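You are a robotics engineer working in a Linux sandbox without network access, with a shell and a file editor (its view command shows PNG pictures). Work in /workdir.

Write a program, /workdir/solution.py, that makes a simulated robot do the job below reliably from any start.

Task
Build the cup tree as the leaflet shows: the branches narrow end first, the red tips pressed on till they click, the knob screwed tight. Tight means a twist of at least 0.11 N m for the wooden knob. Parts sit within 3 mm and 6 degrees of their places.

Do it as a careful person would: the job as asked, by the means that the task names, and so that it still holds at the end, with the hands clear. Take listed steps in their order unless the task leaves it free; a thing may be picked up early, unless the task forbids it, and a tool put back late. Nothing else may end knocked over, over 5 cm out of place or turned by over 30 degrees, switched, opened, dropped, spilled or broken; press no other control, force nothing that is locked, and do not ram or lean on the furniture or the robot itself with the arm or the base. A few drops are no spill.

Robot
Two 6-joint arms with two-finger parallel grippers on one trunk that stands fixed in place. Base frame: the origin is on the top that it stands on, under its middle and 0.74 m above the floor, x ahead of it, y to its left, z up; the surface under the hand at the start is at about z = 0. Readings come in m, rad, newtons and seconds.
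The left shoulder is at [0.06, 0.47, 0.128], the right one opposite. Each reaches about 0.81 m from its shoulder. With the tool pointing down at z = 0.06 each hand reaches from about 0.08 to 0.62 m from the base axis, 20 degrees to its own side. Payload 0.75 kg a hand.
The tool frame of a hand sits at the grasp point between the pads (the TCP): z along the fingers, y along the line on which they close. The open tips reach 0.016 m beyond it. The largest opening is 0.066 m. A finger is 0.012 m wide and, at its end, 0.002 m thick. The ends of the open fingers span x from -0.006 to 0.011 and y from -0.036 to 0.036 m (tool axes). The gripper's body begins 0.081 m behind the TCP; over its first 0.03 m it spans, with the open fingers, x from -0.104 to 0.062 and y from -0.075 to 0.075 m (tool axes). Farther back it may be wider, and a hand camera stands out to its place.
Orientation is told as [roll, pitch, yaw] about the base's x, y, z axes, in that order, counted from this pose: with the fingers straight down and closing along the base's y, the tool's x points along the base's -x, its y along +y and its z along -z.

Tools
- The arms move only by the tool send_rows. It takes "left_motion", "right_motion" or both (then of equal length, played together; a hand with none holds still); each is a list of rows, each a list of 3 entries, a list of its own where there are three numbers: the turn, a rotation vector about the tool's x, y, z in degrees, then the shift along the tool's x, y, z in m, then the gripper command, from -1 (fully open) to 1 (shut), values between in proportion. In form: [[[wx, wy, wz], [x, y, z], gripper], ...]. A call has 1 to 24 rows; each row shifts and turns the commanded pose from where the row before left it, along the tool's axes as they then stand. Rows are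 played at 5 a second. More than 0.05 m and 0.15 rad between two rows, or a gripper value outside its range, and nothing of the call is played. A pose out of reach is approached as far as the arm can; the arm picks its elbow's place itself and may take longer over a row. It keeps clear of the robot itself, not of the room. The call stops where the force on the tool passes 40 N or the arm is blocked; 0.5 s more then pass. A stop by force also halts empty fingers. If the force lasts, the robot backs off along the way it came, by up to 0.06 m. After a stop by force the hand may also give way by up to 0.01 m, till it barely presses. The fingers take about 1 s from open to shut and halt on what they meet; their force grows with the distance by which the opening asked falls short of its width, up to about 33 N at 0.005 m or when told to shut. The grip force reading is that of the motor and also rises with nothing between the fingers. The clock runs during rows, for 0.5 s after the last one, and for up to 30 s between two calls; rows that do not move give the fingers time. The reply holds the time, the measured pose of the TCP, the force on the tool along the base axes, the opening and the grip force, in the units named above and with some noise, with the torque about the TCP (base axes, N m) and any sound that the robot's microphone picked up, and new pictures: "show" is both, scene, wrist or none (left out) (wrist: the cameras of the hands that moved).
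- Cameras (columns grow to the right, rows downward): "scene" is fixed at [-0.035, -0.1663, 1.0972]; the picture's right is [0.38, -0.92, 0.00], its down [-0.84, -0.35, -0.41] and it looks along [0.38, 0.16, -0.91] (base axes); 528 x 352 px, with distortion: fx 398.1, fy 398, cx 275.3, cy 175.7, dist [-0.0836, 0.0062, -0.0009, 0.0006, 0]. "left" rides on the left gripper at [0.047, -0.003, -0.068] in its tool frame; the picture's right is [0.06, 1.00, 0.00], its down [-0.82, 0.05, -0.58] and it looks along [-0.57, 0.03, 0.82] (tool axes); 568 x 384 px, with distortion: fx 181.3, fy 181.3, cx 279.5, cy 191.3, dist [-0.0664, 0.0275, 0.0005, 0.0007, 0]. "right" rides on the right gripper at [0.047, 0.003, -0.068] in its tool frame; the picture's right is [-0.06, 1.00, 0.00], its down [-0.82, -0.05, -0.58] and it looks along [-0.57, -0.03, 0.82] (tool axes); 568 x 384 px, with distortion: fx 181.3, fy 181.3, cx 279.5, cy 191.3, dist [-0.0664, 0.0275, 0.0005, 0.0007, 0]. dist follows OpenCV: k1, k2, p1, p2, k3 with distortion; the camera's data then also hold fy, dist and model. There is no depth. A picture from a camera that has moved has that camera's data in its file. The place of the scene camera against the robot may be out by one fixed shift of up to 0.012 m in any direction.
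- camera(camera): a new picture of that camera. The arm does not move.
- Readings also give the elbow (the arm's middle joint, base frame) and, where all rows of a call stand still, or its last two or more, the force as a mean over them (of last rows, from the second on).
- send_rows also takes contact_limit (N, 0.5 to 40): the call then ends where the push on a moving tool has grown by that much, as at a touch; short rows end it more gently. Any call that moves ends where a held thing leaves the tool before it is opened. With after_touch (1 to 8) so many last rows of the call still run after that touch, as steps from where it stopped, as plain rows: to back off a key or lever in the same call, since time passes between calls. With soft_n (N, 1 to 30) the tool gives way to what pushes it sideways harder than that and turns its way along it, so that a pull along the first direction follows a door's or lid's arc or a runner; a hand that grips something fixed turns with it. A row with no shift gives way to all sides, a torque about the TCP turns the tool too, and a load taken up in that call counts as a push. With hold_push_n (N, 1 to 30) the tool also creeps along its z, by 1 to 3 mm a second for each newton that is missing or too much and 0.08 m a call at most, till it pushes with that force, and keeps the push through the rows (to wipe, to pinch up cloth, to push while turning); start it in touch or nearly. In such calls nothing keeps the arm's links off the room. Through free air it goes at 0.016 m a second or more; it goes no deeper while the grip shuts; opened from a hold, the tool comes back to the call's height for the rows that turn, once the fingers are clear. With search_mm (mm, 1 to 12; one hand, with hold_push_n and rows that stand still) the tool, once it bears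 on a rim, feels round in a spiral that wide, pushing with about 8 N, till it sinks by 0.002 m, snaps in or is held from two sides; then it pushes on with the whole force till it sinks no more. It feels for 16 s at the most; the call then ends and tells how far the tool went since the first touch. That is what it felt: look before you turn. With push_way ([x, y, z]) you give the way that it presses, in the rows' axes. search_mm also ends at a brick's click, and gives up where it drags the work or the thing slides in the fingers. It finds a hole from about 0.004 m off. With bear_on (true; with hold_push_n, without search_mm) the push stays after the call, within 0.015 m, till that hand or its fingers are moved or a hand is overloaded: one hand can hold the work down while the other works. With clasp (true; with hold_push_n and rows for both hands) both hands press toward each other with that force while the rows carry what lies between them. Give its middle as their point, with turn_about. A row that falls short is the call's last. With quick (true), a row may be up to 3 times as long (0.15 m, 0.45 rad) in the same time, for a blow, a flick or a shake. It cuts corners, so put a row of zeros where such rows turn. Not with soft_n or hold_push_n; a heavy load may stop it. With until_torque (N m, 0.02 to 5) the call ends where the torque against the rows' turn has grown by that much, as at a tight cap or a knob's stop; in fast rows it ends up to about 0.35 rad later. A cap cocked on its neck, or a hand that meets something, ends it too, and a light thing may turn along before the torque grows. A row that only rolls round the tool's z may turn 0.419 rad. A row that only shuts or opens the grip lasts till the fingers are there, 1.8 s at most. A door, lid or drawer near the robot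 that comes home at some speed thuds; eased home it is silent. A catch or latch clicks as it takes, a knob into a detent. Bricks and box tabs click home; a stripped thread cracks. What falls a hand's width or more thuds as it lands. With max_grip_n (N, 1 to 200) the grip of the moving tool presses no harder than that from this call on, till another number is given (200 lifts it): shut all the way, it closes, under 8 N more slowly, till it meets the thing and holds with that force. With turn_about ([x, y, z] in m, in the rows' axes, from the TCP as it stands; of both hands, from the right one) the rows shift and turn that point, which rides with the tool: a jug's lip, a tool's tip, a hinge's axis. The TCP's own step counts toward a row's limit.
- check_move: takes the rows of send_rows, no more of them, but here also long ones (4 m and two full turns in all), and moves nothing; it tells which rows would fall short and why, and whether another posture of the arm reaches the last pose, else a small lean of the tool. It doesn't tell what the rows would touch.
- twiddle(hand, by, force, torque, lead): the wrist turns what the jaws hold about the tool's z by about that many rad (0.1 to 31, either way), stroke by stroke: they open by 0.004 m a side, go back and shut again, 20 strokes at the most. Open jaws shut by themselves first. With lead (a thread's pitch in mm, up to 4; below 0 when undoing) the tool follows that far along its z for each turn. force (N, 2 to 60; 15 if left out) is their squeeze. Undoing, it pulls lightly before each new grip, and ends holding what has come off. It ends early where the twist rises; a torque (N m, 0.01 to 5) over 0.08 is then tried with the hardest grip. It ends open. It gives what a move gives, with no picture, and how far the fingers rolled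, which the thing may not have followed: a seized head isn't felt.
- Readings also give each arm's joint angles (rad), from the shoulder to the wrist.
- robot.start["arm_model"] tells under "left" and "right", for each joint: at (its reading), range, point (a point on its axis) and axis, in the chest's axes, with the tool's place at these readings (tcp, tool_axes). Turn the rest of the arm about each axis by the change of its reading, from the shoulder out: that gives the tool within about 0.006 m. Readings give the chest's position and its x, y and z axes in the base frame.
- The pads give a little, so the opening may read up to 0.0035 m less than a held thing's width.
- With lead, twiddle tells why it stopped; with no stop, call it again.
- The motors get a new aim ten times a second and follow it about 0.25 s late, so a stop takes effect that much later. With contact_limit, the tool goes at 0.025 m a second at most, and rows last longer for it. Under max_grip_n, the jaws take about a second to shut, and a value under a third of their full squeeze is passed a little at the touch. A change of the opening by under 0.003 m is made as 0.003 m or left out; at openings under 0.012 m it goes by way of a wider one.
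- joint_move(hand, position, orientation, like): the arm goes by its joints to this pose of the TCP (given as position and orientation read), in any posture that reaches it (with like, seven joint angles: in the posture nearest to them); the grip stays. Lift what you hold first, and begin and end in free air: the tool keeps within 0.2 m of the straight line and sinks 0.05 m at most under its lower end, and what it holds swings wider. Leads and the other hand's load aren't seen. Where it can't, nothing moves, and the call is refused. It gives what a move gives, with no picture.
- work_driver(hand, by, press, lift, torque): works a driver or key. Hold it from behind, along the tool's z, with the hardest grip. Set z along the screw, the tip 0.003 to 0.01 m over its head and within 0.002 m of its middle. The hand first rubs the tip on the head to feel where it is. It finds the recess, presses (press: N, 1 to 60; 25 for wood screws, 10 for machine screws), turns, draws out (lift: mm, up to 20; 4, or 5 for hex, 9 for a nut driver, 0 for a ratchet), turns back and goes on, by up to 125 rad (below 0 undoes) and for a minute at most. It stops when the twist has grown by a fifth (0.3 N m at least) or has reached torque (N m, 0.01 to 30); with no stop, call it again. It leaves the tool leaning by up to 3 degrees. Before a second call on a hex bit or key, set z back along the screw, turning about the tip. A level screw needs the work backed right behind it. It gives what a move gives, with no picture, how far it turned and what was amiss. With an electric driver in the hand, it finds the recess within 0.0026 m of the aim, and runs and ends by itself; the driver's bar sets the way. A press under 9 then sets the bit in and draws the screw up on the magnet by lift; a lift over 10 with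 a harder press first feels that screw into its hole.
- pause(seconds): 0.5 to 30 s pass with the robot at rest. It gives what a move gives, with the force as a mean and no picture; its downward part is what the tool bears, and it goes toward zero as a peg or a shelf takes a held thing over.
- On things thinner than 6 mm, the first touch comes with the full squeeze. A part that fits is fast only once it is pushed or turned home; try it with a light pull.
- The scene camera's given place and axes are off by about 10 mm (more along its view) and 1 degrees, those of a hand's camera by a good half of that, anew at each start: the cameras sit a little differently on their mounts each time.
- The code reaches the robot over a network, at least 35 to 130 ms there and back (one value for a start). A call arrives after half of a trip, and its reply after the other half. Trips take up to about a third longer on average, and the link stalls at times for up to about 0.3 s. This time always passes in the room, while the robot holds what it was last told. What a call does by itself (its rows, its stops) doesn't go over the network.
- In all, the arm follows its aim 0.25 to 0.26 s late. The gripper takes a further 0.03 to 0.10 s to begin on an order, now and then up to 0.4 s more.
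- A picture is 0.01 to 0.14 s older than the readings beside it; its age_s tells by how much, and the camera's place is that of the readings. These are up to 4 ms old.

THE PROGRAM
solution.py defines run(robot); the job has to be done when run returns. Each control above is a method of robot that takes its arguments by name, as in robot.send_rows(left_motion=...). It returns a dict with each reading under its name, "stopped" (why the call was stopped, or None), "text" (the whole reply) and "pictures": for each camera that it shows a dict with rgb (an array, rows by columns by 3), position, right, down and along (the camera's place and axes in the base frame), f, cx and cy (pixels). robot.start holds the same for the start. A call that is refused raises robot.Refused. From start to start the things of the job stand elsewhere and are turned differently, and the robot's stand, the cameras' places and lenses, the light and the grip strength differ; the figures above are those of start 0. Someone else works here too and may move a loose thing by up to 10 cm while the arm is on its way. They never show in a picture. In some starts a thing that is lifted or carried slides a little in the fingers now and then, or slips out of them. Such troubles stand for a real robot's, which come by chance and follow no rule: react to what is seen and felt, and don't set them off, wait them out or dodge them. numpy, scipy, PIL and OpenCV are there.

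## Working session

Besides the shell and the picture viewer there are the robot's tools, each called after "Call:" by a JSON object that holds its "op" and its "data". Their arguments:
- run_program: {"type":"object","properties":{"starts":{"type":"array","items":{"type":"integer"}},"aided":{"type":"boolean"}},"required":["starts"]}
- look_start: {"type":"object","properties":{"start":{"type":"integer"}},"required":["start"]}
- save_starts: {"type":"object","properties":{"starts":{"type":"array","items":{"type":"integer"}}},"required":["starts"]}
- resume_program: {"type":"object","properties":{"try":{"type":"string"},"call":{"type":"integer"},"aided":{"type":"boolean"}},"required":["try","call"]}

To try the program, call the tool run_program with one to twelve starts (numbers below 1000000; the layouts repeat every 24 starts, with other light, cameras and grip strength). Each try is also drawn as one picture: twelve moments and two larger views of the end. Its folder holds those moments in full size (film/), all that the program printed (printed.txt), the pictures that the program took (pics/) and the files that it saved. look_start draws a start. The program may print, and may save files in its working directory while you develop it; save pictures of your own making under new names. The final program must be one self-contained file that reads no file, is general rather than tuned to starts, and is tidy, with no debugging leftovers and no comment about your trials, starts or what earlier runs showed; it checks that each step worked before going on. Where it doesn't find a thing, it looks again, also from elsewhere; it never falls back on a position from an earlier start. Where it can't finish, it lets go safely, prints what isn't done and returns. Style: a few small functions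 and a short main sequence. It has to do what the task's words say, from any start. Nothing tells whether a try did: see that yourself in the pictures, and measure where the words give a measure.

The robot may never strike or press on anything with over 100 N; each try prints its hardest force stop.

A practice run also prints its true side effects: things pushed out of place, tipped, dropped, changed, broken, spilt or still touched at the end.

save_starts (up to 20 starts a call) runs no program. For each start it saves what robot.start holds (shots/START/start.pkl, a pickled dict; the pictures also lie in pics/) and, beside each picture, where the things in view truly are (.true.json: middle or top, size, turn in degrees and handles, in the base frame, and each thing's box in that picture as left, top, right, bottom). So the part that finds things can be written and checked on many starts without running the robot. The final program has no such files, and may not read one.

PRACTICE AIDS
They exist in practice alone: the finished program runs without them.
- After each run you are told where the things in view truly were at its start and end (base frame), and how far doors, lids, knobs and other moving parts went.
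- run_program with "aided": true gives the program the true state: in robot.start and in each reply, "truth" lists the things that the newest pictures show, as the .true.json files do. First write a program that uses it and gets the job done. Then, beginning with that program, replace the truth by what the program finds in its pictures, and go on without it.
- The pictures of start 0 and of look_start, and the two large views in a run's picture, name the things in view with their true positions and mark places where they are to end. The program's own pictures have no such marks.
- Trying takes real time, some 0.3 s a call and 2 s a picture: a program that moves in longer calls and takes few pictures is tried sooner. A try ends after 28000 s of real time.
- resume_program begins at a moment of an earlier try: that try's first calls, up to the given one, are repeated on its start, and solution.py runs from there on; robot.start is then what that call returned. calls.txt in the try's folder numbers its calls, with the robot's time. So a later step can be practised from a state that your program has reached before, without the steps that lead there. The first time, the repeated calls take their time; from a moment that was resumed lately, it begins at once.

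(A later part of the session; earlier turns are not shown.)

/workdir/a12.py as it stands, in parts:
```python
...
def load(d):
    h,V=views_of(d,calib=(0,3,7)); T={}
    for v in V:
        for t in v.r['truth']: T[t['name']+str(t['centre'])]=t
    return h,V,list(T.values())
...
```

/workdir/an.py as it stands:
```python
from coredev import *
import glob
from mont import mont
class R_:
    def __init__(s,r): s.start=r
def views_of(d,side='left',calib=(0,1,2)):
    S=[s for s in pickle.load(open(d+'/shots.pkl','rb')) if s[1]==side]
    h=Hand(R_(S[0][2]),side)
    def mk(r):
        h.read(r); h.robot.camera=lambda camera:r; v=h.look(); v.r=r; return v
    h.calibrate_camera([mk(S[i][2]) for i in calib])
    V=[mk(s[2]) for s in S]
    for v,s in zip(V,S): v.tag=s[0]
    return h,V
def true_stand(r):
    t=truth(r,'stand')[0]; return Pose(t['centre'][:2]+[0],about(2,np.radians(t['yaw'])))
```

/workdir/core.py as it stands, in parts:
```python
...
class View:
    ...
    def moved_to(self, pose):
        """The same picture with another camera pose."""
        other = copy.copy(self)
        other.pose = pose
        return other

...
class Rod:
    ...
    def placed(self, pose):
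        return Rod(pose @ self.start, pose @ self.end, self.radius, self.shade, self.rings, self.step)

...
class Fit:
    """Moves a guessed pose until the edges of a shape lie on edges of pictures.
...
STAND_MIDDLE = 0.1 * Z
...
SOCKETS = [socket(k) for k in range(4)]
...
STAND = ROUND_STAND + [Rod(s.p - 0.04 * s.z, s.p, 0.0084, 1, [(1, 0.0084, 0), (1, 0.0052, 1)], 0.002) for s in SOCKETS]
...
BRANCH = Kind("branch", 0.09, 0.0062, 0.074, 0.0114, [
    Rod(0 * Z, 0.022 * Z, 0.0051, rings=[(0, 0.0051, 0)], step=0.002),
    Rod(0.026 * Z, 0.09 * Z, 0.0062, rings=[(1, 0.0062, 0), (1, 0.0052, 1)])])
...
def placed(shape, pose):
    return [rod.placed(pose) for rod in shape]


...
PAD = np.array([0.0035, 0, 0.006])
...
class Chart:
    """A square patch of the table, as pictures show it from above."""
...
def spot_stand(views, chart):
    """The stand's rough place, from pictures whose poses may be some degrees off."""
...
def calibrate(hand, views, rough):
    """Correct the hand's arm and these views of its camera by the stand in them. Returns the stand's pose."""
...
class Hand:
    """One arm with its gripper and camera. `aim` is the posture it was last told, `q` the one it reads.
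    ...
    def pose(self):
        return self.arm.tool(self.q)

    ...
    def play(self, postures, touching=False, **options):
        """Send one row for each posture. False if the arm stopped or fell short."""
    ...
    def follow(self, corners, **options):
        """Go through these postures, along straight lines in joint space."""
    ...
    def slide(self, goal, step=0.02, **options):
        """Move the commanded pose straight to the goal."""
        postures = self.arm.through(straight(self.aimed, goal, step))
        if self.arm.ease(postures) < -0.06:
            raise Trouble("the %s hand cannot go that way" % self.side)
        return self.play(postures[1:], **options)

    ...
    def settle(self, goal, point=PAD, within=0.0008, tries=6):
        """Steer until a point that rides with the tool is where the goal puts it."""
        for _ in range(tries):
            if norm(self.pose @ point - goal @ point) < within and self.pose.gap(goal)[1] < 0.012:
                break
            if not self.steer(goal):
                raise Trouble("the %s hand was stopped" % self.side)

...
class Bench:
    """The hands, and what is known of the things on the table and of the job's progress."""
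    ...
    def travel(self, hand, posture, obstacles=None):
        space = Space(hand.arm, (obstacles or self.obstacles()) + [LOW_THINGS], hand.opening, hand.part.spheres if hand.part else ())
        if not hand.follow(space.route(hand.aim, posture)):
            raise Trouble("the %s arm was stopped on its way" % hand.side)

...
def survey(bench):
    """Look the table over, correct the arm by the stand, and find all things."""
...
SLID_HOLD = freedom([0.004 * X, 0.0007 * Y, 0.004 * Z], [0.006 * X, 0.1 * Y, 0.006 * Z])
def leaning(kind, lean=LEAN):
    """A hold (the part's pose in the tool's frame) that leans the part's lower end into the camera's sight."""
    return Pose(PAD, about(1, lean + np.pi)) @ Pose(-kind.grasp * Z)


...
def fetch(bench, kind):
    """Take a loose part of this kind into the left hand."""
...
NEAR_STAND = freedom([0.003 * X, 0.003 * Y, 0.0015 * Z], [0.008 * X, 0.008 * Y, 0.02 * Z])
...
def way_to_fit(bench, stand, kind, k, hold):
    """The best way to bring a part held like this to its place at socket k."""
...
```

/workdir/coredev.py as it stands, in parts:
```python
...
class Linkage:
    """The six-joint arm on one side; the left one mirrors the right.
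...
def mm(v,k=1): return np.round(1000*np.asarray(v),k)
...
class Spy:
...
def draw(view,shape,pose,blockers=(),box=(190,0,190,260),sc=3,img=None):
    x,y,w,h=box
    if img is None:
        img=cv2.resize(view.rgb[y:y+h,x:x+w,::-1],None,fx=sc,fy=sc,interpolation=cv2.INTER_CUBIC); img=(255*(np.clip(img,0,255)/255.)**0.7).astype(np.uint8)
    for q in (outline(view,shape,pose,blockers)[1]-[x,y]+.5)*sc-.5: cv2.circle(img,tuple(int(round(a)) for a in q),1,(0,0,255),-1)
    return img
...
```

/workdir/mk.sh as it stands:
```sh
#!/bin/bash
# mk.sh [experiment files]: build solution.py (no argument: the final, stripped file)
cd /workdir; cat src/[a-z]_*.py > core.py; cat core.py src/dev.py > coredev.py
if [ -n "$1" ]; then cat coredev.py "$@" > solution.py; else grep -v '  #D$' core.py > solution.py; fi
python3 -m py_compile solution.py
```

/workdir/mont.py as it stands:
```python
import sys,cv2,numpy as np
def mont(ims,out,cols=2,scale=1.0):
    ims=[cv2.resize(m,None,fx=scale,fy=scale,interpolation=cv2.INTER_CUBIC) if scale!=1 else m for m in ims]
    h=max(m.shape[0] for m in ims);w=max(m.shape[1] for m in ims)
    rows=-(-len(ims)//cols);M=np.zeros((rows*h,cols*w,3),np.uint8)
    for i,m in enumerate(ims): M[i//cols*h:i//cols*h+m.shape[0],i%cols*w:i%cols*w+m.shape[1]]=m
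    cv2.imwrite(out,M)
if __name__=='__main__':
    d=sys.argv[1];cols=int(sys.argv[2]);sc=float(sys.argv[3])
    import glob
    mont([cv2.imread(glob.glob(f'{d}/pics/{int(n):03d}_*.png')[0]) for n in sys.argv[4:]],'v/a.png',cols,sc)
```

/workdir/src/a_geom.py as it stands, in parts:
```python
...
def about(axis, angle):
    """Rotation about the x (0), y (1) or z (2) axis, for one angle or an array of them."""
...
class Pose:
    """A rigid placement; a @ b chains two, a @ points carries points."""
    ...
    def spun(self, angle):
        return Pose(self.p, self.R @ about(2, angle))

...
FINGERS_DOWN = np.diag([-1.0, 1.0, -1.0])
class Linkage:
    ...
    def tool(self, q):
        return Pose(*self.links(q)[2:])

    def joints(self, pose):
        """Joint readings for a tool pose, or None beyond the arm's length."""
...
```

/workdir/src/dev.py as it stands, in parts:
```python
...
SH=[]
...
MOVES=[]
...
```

```bash
cd /workdir && cat > b1.py <<'EOF'
from an import *
h,V=views_of('runs/022_start0',calib=(0,2,4))
print([ (i,v.tag) for i,v in enumerate(V)])
print('cam',mm(h.camera.p))
rough=spot_stand(V[:5],Chart((0.3,0.05),0.45,0.005))
st=calibrate(h,V[:11],rough)
for v in V:
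    v.tool=h.arm.tool(v.q); v.pose=v.tool@h.camera
ims=[]
for i in (16,23,30):
    v=V[i]
    hold=Fit([(v.moved_to(h.camera),BRANCH.shape,())],leaning(BRANCH),PAD,SLID_HOLD,(24,8)).pose
    bl=placed(BRANCH.shape,v.tool@hold)
    f=Fit([(v,STAND,bl)],st,st@STAND_MIDDLE,NEAR_STAND)
    print(i,f.match,mm(f.pose.p-st.p),mm(hold.p))
    box=(240,110,100,100)
    a=draw(v,STAND,f.pose,bl,box=box,sc=5); a=draw(v,BRANCH.shape,v.tool@hold,box=box,sc=5,img=a)
    b=draw(v,[STAND[0]],Pose([5,5,5]),box=box,sc=5)
    ims+= [b,a]
mont([ims[k] for k in (0,2,4,1,3,5)],'v/a.png',3)
EOF
python3 b1.py
```

```text
[(0, '#2'), (1, '#4'), (2, '#6'), (3, '#8'), (4, '#10'), (5, '#12'), (6, '#14'), (7, '#17'), (8, '#19'), (9, '#21'), (10, '#23'), (11, '#27'), (12, '#29'), (13, '#34'), (14, '#36'), (15, '#40'), (16, '#47'), (17, '#65'), (18, '#68'), (19, '#71'), (20, '#77'), (21, '#79'), (22, '#83'), (23, '#87'), (24, '#124'), (25, '#130'), (26, '#132'), (27, '#141'), (28, '#143'), (29, '#147'), (30, '#149')]
cam [ 51.2  -8.  -70.2]
 calibrated 10 [  0.  -1.  -2. -34.  16.  14.] [225.8 175.    0. ] 104.9
16 0.6886766769024171 [0.3 0.7 2.1] [26.9  0.5 76.3]
23 0.6436752213466334 [1.2 0.8 0.1] [26.3 -0.1 75.2]
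30 0.6950739648806803 [1.4 0.3 1.4] [27.1 -0.3 74.5]
```

View /workdir/v/a.png

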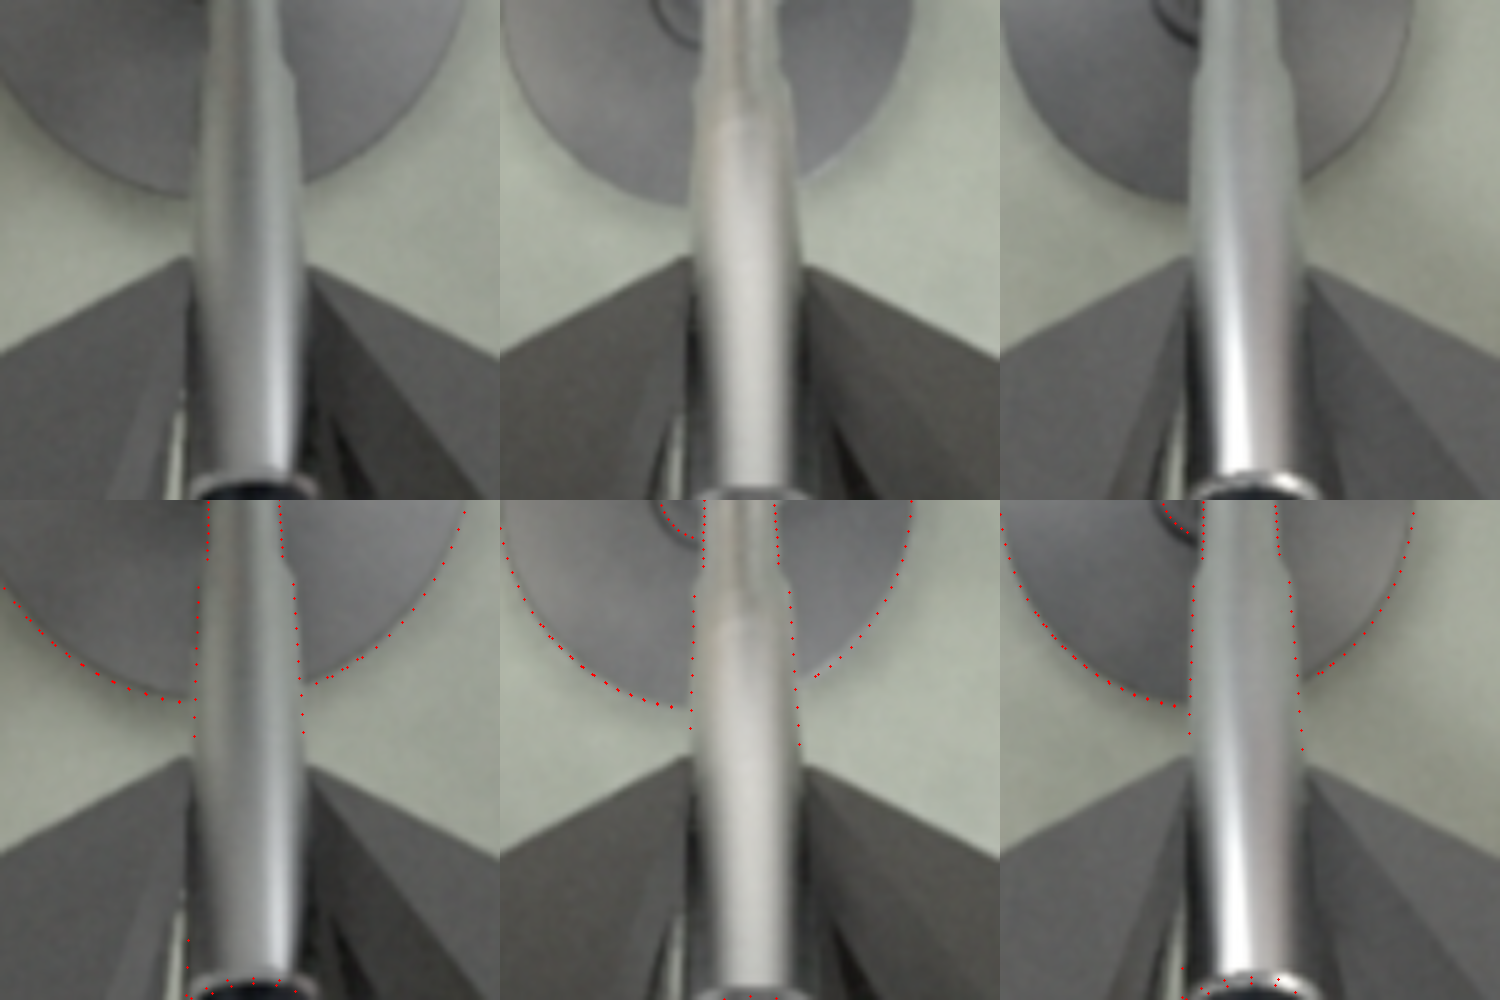

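```bash
cd /workdir && sed -i 's/box=(240,110,100,100)/box=(255,65,70,70)/; s/sc=5/sc=7/g' b1.py && python3 b1.py
```

```text
[(0, '#2'), (1, '#4'), (2, '#6'), (3, '#8'), (4, '#10'), (5, '#12'), (6, '#14'), (7, '#17'), (8, '#19'), (9, '#21'), (10, '#23'), (11, '#27'), (12, '#29'), (13, '#34'), (14, '#36'), (15, '#40'), (16, '#47'), (17, '#65'), (18, '#68'), (19, '#71'), (20, '#77'), (21, '#79'), (22, '#83'), (23, '#87'), (24, '#124'), (25, '#130'), (26, '#132'), (27, '#141'), (28, '#143'), (29, '#147'), (30, '#149')]
cam [ 51.2  -8.  -70.2]
 calibrated 10 [  0.  -1.  -2. -34.  16.  14.] [225.8 175.    0. ] 104.9
16 0.6886766769024171 [0.3 0.7 2.1] [26.9  0.5 76.3]
23 0.6436752213466334 [1.2 0.8 0.1] [26.3 -0.1 75.2]
30 0.6950739648806803 [1.4 0.3 1.4] [27.1 -0.3 74.5]
```

View /workdir/v/a.png

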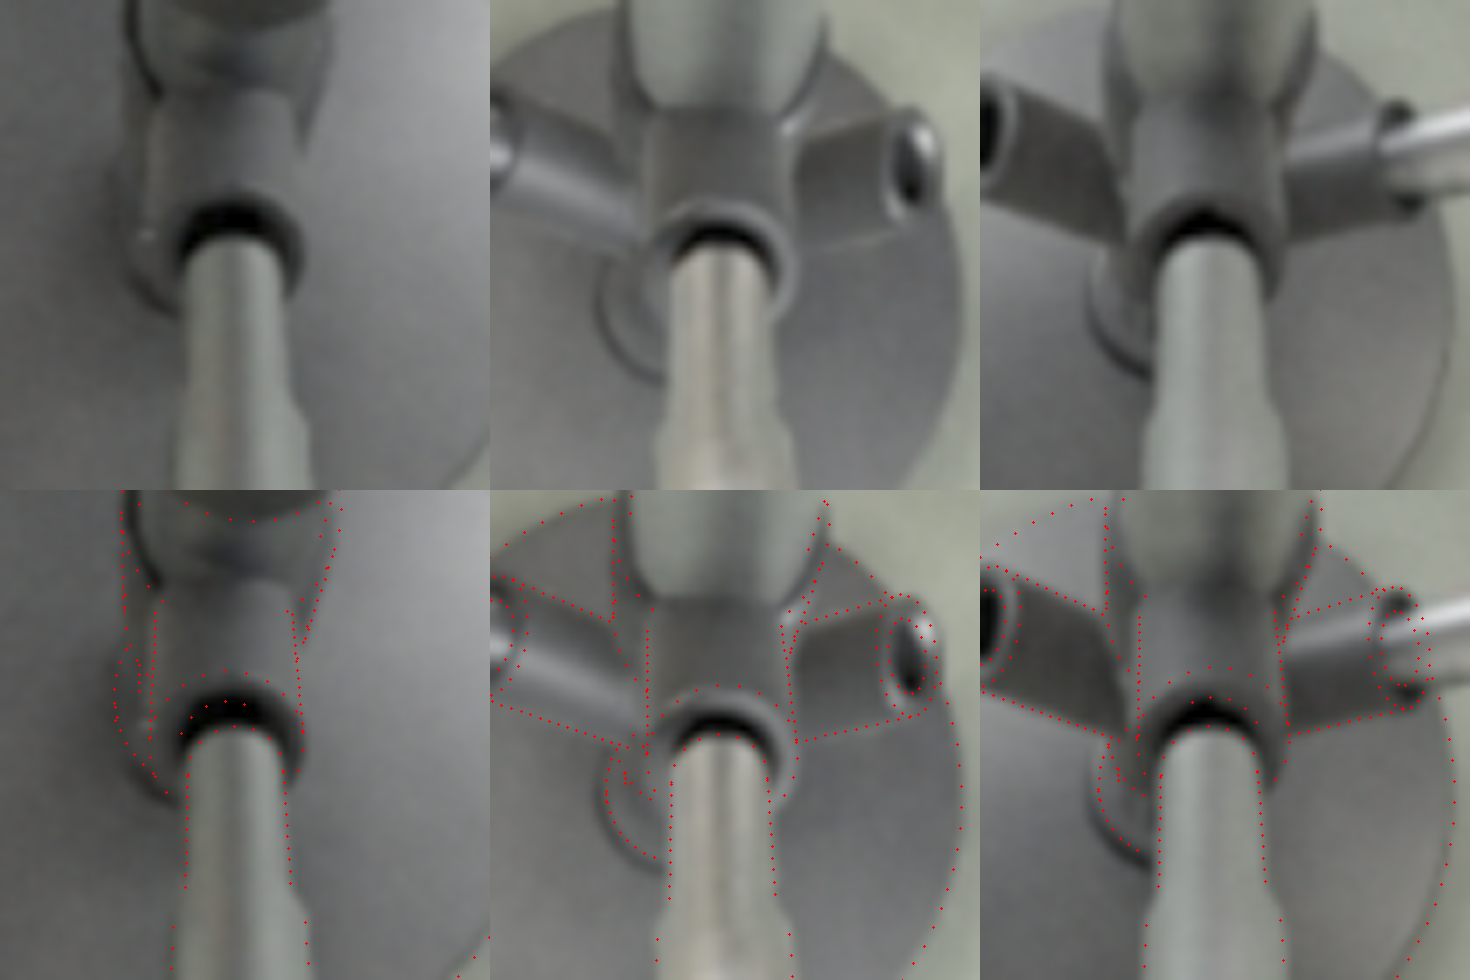

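```bash
cd /workdir && ls runs | tail -30 | tr '\n' ' '; python3 - <<'EOF'
import pickle,glob
for d in sorted(glob.glob('runs/*/shots.pkl'))[::-1]:
    S=pickle.load(open(d,'rb'))
    T=[s for s in S if s[2].get('truth')]
    if T:
        print(d,len(T))
        for t in T[-1][2]['truth']: print(t)
        break
EOF
```

```text
006_start0 007_start0 008_start0 008_start1 008_start2 008_start3 009_start0 010_start0 011_start0 012_start0 013_start0 014_start0 015_start0 016_start0 017_start7 018_start10 018_start13 018_start14 018_start15 018_start16 018_start18 018_start19 018_start22 018_start23 018_start3 019_start0 019_start10 020_start3 021_start5 022_start0 runs/018_start3/shots.pkl 11
{'name': 'cup tree stand', 'centre': [0.257, 0.101, 0.106], 'size': [0.13, 0.13, 0.211], 'yaw': 111.0, 'tilt': 0, 'foot_top_z': [0.0, 0.211]}
{'name': 'steel branch', 'centre': [0.224, 0.333, 0.051], 'size': [0.013, 0.013, 0.09], 'yaw': -99.0, 'tilt': 0, 'foot_top_z': [0.006, 0.096]}
{'name': 'steel branch', 'centre': [0.27, 0.326, 0.051], 'size': [0.013, 0.013, 0.09], 'yaw': -99.0, 'tilt': 0, 'foot_top_z': [0.006, 0.096]}
{'name': 'steel branch', 'centre': [0.315, 0.319, 0.051], 'size': [0.013, 0.013, 0.09], 'yaw': -99.0, 'tilt': 0, 'foot_top_z': [0.006, 0.096]}
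{'name': 'steel branch', 'centre': [0.361, 0.311, 0.051], 'size': [0.013, 0.013, 0.09], 'yaw': -99.0, 'tilt': 0, 'foot_top_z': [0.006, 0.096]}
{'name': 'red tip cap', 'centre': [0.21, -0.062, 0.01], 'size': [0.018, 0.018, 0.019], 'yaw': 137.0, 'tilt': 0, 'foot_top_z': [0.0, 0.019]}
{'name': 'red tip cap', 'centre': [0.332, 0.235, 0.01], 'size': [0.018, 0.018, 0.019], 'yaw': 142.0, 'tilt': 0, 'foot_top_z': [0.0, 0.019]}
{'name': 'red tip cap', 'centre': [0.387, -0.054, 0.01], 'size': [0.018, 0.018, 0.019], 'yaw': 108.0, 'tilt': 0, 'foot_top_z': [0.0, 0.019]}
{'name': 'red tip cap', 'centre': [0.387, 0.002, 0.01], 'size': [0.018, 0.018, 0.019], 'yaw': 37.0, 'tilt': 0, 'foot_top_z': [0.0, 0.019]}
{'name': 'wooden knob', 'centre': [0.338, -0.152, 0.018], 'size': [0.034, 0.034, 0.035], 'yaw': 10.0, 'tilt': 0, 'foot_top_z': [0.0, 0.035]}
{'name': 'white rack base', 'centre': [0.275, -0.55, 0.02], 'size': [0.244, 0.208, 0.04], 'yaw': -90.0, 'tilt': 0, 'foot_top_z': [0.0, 0.04]}
{'name': 'long bright tube', 'centre': [0.272, -0.28, 0.022], 'size': [0.22, 0.012, 0.012], 'yaw': -90.0, 'tilt': 0, 'foot_top_z': [0.016, 0.028]}
{'name': 'black side rail', 'centre': [0.33, -0.29, 0.017], 'size': [0.021, 0.195, 0.034], 'yaw': 0.0, 'tilt': 0, 'foot_top_z': [0.0, 0.034]}
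{'name': 'wooden branch holder', 'centre': [0.293, 0.322, 0.012], 'size': [0.182, 0.048, 0.024], 'yaw': -9.0, 'tilt': 0, 'foot_top_z': [0.0, 0.024]}
{'name': 'long bright tube', 'centre': [0.241, -0.28, 0.022], 'size': [0.22, 0.012, 0.012], 'yaw': -90.0, 'tilt': 0, 'foot_top_z': [0.016, 0.028]}
{'name': 'teal locking strip', 'centre': [0.382, -0.315, 0.007], 'size': [0.02, 0.144, 0.014], 'yaw': 0.0, 'tilt': 0, 'foot_top_z': [0.0, 0.014]}
```

```bash
cd /workdir && cat > ex/dith.py <<'EOF'
def run(robot):
    robot=Spy(robot); h=Hand(robot,'left'); rng=np.random.default_rng(1)
    sg=np.array([1,1,-1,1,1,-1])
    alt=lambda a,b,s:[x*(-1)**k for k,x in enumerate(np.arange(a,b,-s))]+[0]
    pats={'A':[.9,-.9,.9,-.72,0],'B':alt(1.5,.55,.15),'C':list(np.repeat(alt(1.5,.55,.15),2)),'D':alt(2.2,.5,.2),'E':alt(1.6,.4,.08),'F':alt(1.5,.5,.3)}
    for goal in (Pose([0.3,0.15,0.34],about(1,0.4)@FINGERS_DOWN),Pose([0.25,0.28,0.33],about(2,1.5)@about(1,-0.4)@FINGERS_DOWN)):
        q0=h.arm.joints(goal); h.follow([q0]); print(np.round(q0,2),mm(h.band))
        for name,pat in pats.items():
            L=[];P=[]
            for t in range(6):
                d=rng.choice([-1,1],6)*0.03 if t%2==0 else -d
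                h.play([q0+d,q0+d,q0]+[q0+s*sg*h.band for s in pat]); L.append(h.aim-h.q); P.append(h.pose@[0.027,0,0.075])
            print(name,len(pat),'lag',mm(np.mean(L,0)),'sd',mm(np.std(L,0)),'tip',mm(np.std(P,0),2))
        L=[]
        for t in range(6):
            d=sg*0.03*(-1)**t
            h.play([q0+d,q0+d]+[q0+d*s for s in (.75,.5,.25,0)]); L.append((h.aim-h.q))
        L=np.array(L); print('band',mm(abs(L[::2].mean(0)-L[1::2].mean(0))/2),'mid',mm(L.mean(0)),'sd',mm(L[::2].std(0)),mm(L[1::2].std(0)))
EOF
./mk.sh ex/dith.py
```

```text
(no output)
```

Call:
{"op": "run_program", "data": {"starts": [0,5]}}

```text
start 0: the program crashed; ended at 2 s after 2 calls; force stops 0; side effects: none; picture: runs/023_start0/film.png
truly, at the start (base frame, m): cup tree stand middle [0.225, 0.172, 0.106], turned 104.0 degrees; steel branch middle [0.273, 0.353, 0.051], turned -75.0 degrees; steel branch middle [0.317, 0.364, 0.051], turned -75.0 degrees; steel branch middle [0.362, 0.376, 0.051], turned -75.0 degrees; steel branch middle [0.406, 0.387, 0.051], turned -75.0 degrees; red tip cap middle [0.368, 0.09, 0.01], turned -108.0 degrees; red tip cap middle [0.308, 0.031, 0.01], turned 145.0 degrees; red tip cap middle [0.056, 0.196, 0.01], turned -175.0 degrees; red tip cap middle [0.048, 0.132, 0.01], turned -134.0 degrees; wooden knob middle [0.386, 0.262, 0.018], turned 137.0 degrees; wooden branch holder middle [0.34, 0.37, 0.012], turned 15.0 degrees; white rack base middle [0.275, -0.5, 0.02], turned -90.0 degrees; leaflet middle [0.584, 0.253, 0.133], turned -90.0 degrees; leaflet middle [0.579, -0.5, 0.133], turned -90.0 degrees; long bright tube middle [0.272, -0.23, 0.022], turned -90.0 degrees; teal locking strip middle [0.382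, -0.265, 0.007], turned 0.0 degrees
truly, at the end (base frame, m): cup tree stand middle [0.225, 0.172, 0.106], turned 104.0 degrees; steel branch middle [0.273, 0.353, 0.051], turned -75.0 degrees; steel branch middle [0.317, 0.364, 0.051], turned -75.0 degrees; steel branch middle [0.362, 0.376, 0.051], turned -75.0 degrees; steel branch middle [0.406, 0.387, 0.051], turned -75.0 degrees; red tip cap middle [0.368, 0.09, 0.01], turned -108.0 degrees; red tip cap middle [0.308, 0.031, 0.01], turned 145.0 degrees; red tip cap middle [0.056, 0.196, 0.01], turned -175.0 degrees; red tip cap middle [0.048, 0.132, 0.01], turned -134.0 degrees; wooden knob middle [0.386, 0.262, 0.018], turned 137.0 degrees; white rack base middle [0.275, -0.5, 0.02], turned -90.0 degrees; leaflet middle [0.584, 0.253, 0.133], turned -90.0 degrees; wooden branch holder middle [0.34, 0.37, 0.012], turned 15.0 degrees; leaflet middle [0.579, -0.5, 0.133], turned -90.0 degrees; long bright tube middle [0.272, -0.23, 0.022], turned -90.0 degrees; teal locking strip middle [0.382, -0.265, 0.007], turned 0.0 degrees
   NOTE 1 send_rows ['left hand out of reach, approached as far as the arm can: row 7 (row 7: joint 5 at its end (1 is at the shoulder); short by 0.028 m and 0.052 rad)']
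[0.79 0.52 0.47 0.42 2.4  1.06] [ 2.2 11.3  5.5  2.5  3.   2.2]
Traceback (most recent call last):
  File "solution.py", line 1558, in run
    h.play([q0+d,q0+d,q0]+[q0+s*sg*h.band for s in pat]); L.append(h.aim-h.q); P.append(h.pose@[0.027,0,0.075])
    ~~~~~~^^^^^^^^^^^^^^^^^^^^^^^^^^^^^^^^^^^^^^^^^^^^^^
  File "solution.py", line 1536, in play
    ok=old(h,postures,**k); MOVES.append((h.side,h.reply['time'],h.aim.copy(),h.q.copy(),np.r_[h.force,h.reply[h.side+'_wrist_torque']],ok,dict(k))); return ok
  File "solution.py", line 726, in play
    reply = self.read(self.robot.send_rows(**{self.side + "_motion": rows}, **options))
                      ~~~~~~~~~~~~~~~~~~~~^^^^^^^^^^^^^^^^^^^^^^^^^^^^^^^^^^^^^^^^^^^^
  File "solution.py", line 1509, in call
    r=getattr(s.r,name)(**k); s.n+=1
Refused: row 1 steps farther than a row can; nothing moved

start 5: the program crashed; ended at 2 s after 2 calls; force stops 0; side effects: none; picture: runs/023_start5/film.png
truly, at the start (base frame, m): cup tree stand middle [0.191, 0.123, 0.106], turned 175.0 degrees; steel branch middle [0.157, 0.319, 0.051], turned -85.0 degrees; steel branch middle [0.203, 0.323, 0.051], turned -85.0 degrees; steel branch middle [0.249, 0.328, 0.051], turned -85.0 degrees; steel branch middle [0.295, 0.332, 0.051], turned -85.0 degrees; red tip cap middle [0.337, 0.015, 0.01], turned -32.0 degrees; red tip cap middle [0.164, 0.241, 0.01], turned 109.0 degrees; red tip cap middle [0.302, 0.262, 0.01], turned -39.0 degrees; red tip cap middle [0.377, 0.189, 0.01], turned -21.0 degrees; wooden knob middle [0.498, -0.004, 0.018], turned 32.0 degrees; wooden branch holder middle [0.226, 0.325, 0.012], turned 5.0 degrees; white rack base middle [0.275, -0.5, 0.02], turned -90.0 degrees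; leaflet middle [0.579, -0.5, 0.133], turned -90.0 degrees; leaflet middle [0.564, 0.272, 0.133], turned -93.0 degrees; long bright tube middle [0.272, -0.23, 0.022], turned -90.0 degrees; black side rail middle [0.33, -0.24, 0.017], turned 0.0 degrees
truly, at the end (base frame, m): cup tree stand middle [0.191, 0.123, 0.106], turned 175.0 degrees; steel branch middle [0.157, 0.319, 0.051], turned -85.0 degrees; steel branch middle [0.203, 0.323, 0.051], turned -85.0 degrees; steel branch middle [0.249, 0.328, 0.051], turned -85.0 degrees; steel branch middle [0.295, 0.332, 0.051], turned -85.0 degrees; red tip cap middle [0.337, 0.015, 0.01], turned -32.0 degrees; red tip cap middle [0.164, 0.241, 0.01], turned 109.0 degrees; red tip cap middle [0.302, 0.262, 0.01], turned -39.0 degrees; red tip cap middle [0.377, 0.189, 0.01], turned -21.0 degrees; wooden knob middle [0.498, -0.004, 0.018], turned 32.0 degrees; white rack base middle [0.275, -0.5, 0.02], turned -90.0 degrees; leaflet middle [0.579, -0.5, 0.133], turned -90.0 degrees; wooden branch holder middle [0.226, 0.325, 0.012], turned 5.0 degrees; leaflet middle [0.564, 0.272, 0.133], turned -93.0 degrees; long bright tube middle [0.272, -0.23, 0.022], turned -90.0 degrees; black side rail middle [0.33, -0.24, 0.017], turned 0.0 degrees
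   NOTE 1 send_rows ['left hand out of reach, approached as far as the arm can: row 6 (row 6: joint 5 at its end (1 is at the shoulder); short by 0.018 m and 0.035 rad)']
[0.79 0.52 0.47 0.42 2.4  1.06] [ 2.2 10.9  5.5  2.5  3.   2.2]
Traceback (most recent call last):
  File "solution.py", line 1558, in run
    h.play([q0+d,q0+d,q0]+[q0+s*sg*h.band for s in pat]); L.append(h.aim-h.q); P.append(h.pose@[0.027,0,0.075])
    ~~~~~~^^^^^^^^^^^^^^^^^^^^^^^^^^^^^^^^^^^^^^^^^^^^^^
  File "solution.py", line 1536, in play
    ok=old(h,postures,**k); MOVES.append((h.side,h.reply['time'],h.aim.copy(),h.q.copy(),np.r_[h.force,h.reply[h.side+'_wrist_torque']],ok,dict(k))); return ok
  File "solution.py", line 726, in play
    reply = self.read(self.robot.send_rows(**{self.side + "_motion": rows}, **options))
                      ~~~~~~~~~~~~~~~~~~~~^^^^^^^^^^^^^^^^^^^^^^^^^^^^^^^^^^^^^^^^^^^^
  File "solution.py", line 1509, in call
    r=getattr(s.r,name)(**k); s.n+=1
Refused: row 1 steps farther than a row can; nothing moved
```

```bash
cd /workdir && sed -i 's/for goal in (.*/for goal in (Pose([0.4,0.15,0.27],about(1,-0.3)@FINGERS_DOWN),Pose([0.3,0.28,0.25],about(2,0.5)@about(1,-0.4)@FINGERS_DOWN)):/' ex/dith.py && ./mk.sh ex/dith.py && python3 -c "
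from coredev import *
a=Linkage('left')
for goal in (Pose([0.4,0.15,0.27],about(1,-0.3)@FINGERS_DOWN),Pose([0.3,0.28,0.25],about(2,0.5)@about(1,-0.4)@FINGERS_DOWN)): print(a.joints(goal))"
```

```text
[ 0.8502263   0.24732375  1.13417147 -0.22394514  1.5590593   0.83018621]
[ 0.92367091 -0.2454455   1.81487601 -0.39608891  1.51493847  1.43460911]
```

Call:
{"op": "run_program", "data": {"starts": [0]}}

```text
start 0: the program ran to its end; ended at 256 s after 86 calls; force stops 0; side effects: none; picture: runs/024_start0/film.png
truly, at the start (base frame, m): cup tree stand middle [0.225, 0.172, 0.106], turned 104.0 degrees; steel branch middle [0.273, 0.353, 0.051], turned -75.0 degrees; steel branch middle [0.317, 0.364, 0.051], turned -75.0 degrees; steel branch middle [0.362, 0.376, 0.051], turned -75.0 degrees; steel branch middle [0.406, 0.387, 0.051], turned -75.0 degrees; red tip cap middle [0.368, 0.09, 0.01], turned -108.0 degrees; red tip cap middle [0.308, 0.031, 0.01], turned 145.0 degrees; red tip cap middle [0.056, 0.196, 0.01], turned -175.0 degrees; red tip cap middle [0.048, 0.132, 0.01], turned -134.0 degrees; wooden knob middle [0.386, 0.262, 0.018], turned 137.0 degrees; wooden branch holder middle [0.34, 0.37, 0.012], turned 15.0 degrees; white rack base middle [0.275, -0.5, 0.02], turned -90.0 degrees; leaflet middle [0.584, 0.253, 0.133], turned -90.0 degrees; leaflet middle [0.579, -0.5, 0.133], turned -90.0 degrees; long bright tube middle [0.272, -0.23, 0.022], turned -90.0 degrees; teal locking strip middle [0.382, -0.265, 0.007], turned 0.0 degrees
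truly, at the end (base frame, m): cup tree stand middle [0.225, 0.172, 0.106], turned 104.0 degrees; steel branch middle [0.273, 0.353, 0.051], turned -75.0 degrees; steel branch middle [0.317, 0.364, 0.051], turned -75.0 degrees; steel branch middle [0.362, 0.376, 0.051], turned -75.0 degrees; steel branch middle [0.406, 0.387, 0.051], turned -75.0 degrees; red tip cap middle [0.368, 0.09, 0.01], turned -108.0 degrees; red tip cap middle [0.308, 0.031, 0.01], turned 145.0 degrees; red tip cap middle [0.056, 0.196, 0.01], turned -175.0 degrees; red tip cap middle [0.048, 0.132, 0.01], turned -134.0 degrees; wooden knob middle [0.386, 0.262, 0.018], turned 137.0 degrees; wooden branch holder middle [0.34, 0.37, 0.012], turned 15.0 degrees; white rack base middle [0.275, -0.5, 0.02], turned -90.0 degrees; leaflet middle [0.584, 0.253, 0.133], turned -90.0 degrees; leaflet middle [0.579, -0.5, 0.133], turned -90.0 degrees; long bright tube middle [0.272, -0.23, 0.022], turned -90.0 degrees; teal locking strip middle [0.382, -0.265, 0.007], turned 0.0 degrees
[ 0.85  0.25  1.13 -0.22  1.56  0.83] [ 2.2 11.6  5.5  2.5  3.   2.2]
A 5 lag [ -6.4 -14.    2.7   7.4  -4.8  -2.3] sd [0.7 8.  2.4 0.9 2.8 1.1] tip [0.42 0.77 4.07]
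B 8 lag [ -3.8 -17.8   3.2   5.9  -5.1   1.2] sd [1.  4.2 0.  1.1 2.5 1.6] tip [0.55 0.6  1.95]
C 16 lag [ -2.1 -13.8   1.8   6.1  -4.6   2.9] sd [0.5 2.9 2.8 1.  3.1 2. ] tip [0.71 0.6  1.01]
D 10 lag [ -0.4 -15.2  -0.7   4.1  -2.3   6.2] sd [0.9 1.6 2.5 1.  2.1 1.6] tip [0.45 0.72 0.85]
E 17 lag [ -0.4 -13.8   1.    4.4  -3.1   6.5] sd [0.9 5.  3.5 0.9 4.  1.8] tip [0.57 0.83 2.44]
F 5 lag [ -0.4 -18.    1.3   3.9  -1.6   8.4] sd [0.9 5.  4.1 1.2 2.9 2.5] tip [0.43 0.59 3.01]
band [ 1.8 14.2  8.5  2.   3.7  5.3] mid [ -0.3 -15.2   1.3   5.1  -3.3   6.5] sd [0.5 3.3 4.7 0.  2.9 0.9] [1.9 3.1 5.  1.4 5.  1.6]
[ 0.92 -0.25  1.81 -0.4   1.51  1.43] [2.2 9.  5.5 2.5 3.  2.2]
A 5 lag [ 1.5 -4.8 -5.3  6.4  3.8  6.4] sd [1.1 4.9 4.2 1.6 0.9 2.3] tip [0.97 1.02 2.2 ]
B 8 lag [ 1.3 -3.9 -3.6  3.7  2.6  4.9] sd [0.5 2.8 4.4 1.8 1.5 0.9] tip [0.71 1.08 1.07]
C 16 lag [-4.2 -1.9 -8.1  6.2  2.3 -2.6] sd [2.  0.5 1.  1.5 0.7 2.3] tip [0.23 0.61 0.29]
D 10 lag [-6.  -3.4 -6.8  6.9  2.6 -5.1] sd [1.5 1.  2.6 1.6 0.9 1.8] tip [0.61 0.63 0.62]
E 17 lag [-6.3 -2.4 -6.8  5.4  2.1 -6.1] sd [1.  1.4 2.6 1.1 1.9 1.5] tip [0.46 0.78 0.87]
F 5 lag [-5.8 -2.9 -7.   3.9  3.8 -3.7] sd [0.5 3.9 4.7 1.  0.9 1.4] tip [0.76 1.11 1.54]
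band [3.  8.2 6.7 3.5 2.3 3.3] mid [-5.  -3.9 -4.1  2.7  2.3 -3.7] sd [2.4 0.9 0.5 1.9 1.6 1.4] [0.9 1.2 1.2 0.9 2.1 2.4]
```

```bash
cd /workdir && cat >> src/dev.py <<'EOF'
SEEN=[]
def _hook2():
    global see_stand
    old=see_stand
    def see_stand(bench,guess,*a,**k):
        h=bench.hand; before=bench.stand
        try: return old(bench,guess,*a,**k)
        finally: SEEN.append(dict(i=len(SH)-1,camera=(h.camera.p,h.camera.R),offsets=h.arm.offsets.copy(),bias=(h.arm.bias.p,h.arm.bias.R),part=h.part and (h.part.kind.name,h.part.pose.p,h.part.pose.R),stand=(before.p,before.R),first=(bench.first_place.p,bench.first_place.R),branches={k:(b.pose.p,b.pose.R) for k,b in bench.branches.items()}))
_hook2()
def save(extra=None):
    for n,v in dict(shots=SH,log=extra,moves=MOVES,seen=SEEN).items(): pickle.dump(v,open(n+'.pkl','wb'))
EOF
cat > ex/depth.py <<'EOF'
def run(robot):
    import traceback
    robot=Spy(robot)
    try:
        bench=Bench(robot); survey(bench); hand=bench.hand
        fetch(bench,BRANCH); first=bench.stand
        for k in range(4):
            bench.stand=first
            way=way_to_fit(bench,bench.stand,BRANCH,k,hand.part.pose)
            if way and way.roomy:
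                bench.travel(hand,way.postures[0]); see_stand(bench,first); bench.stand=first
                hand.settle((first@SOCKETS[k]@Pose(0.012*Z)).spun(way.spin)@hand.part.pose.inv,hand.part.pose.p); see_stand(bench,first); bench.stand=first
                SEEN[-1]['k']=SEEN[-2]['k']=k
                hand.slide(hand.arm.tool(way.postures[0]))
    except Exception: traceback.print_exc(file=__import__('sys').stdout)
    finally: save()
def dbg(*a): pass
EOF
./mk.sh ex/depth.py
```

```text
(no output)
```

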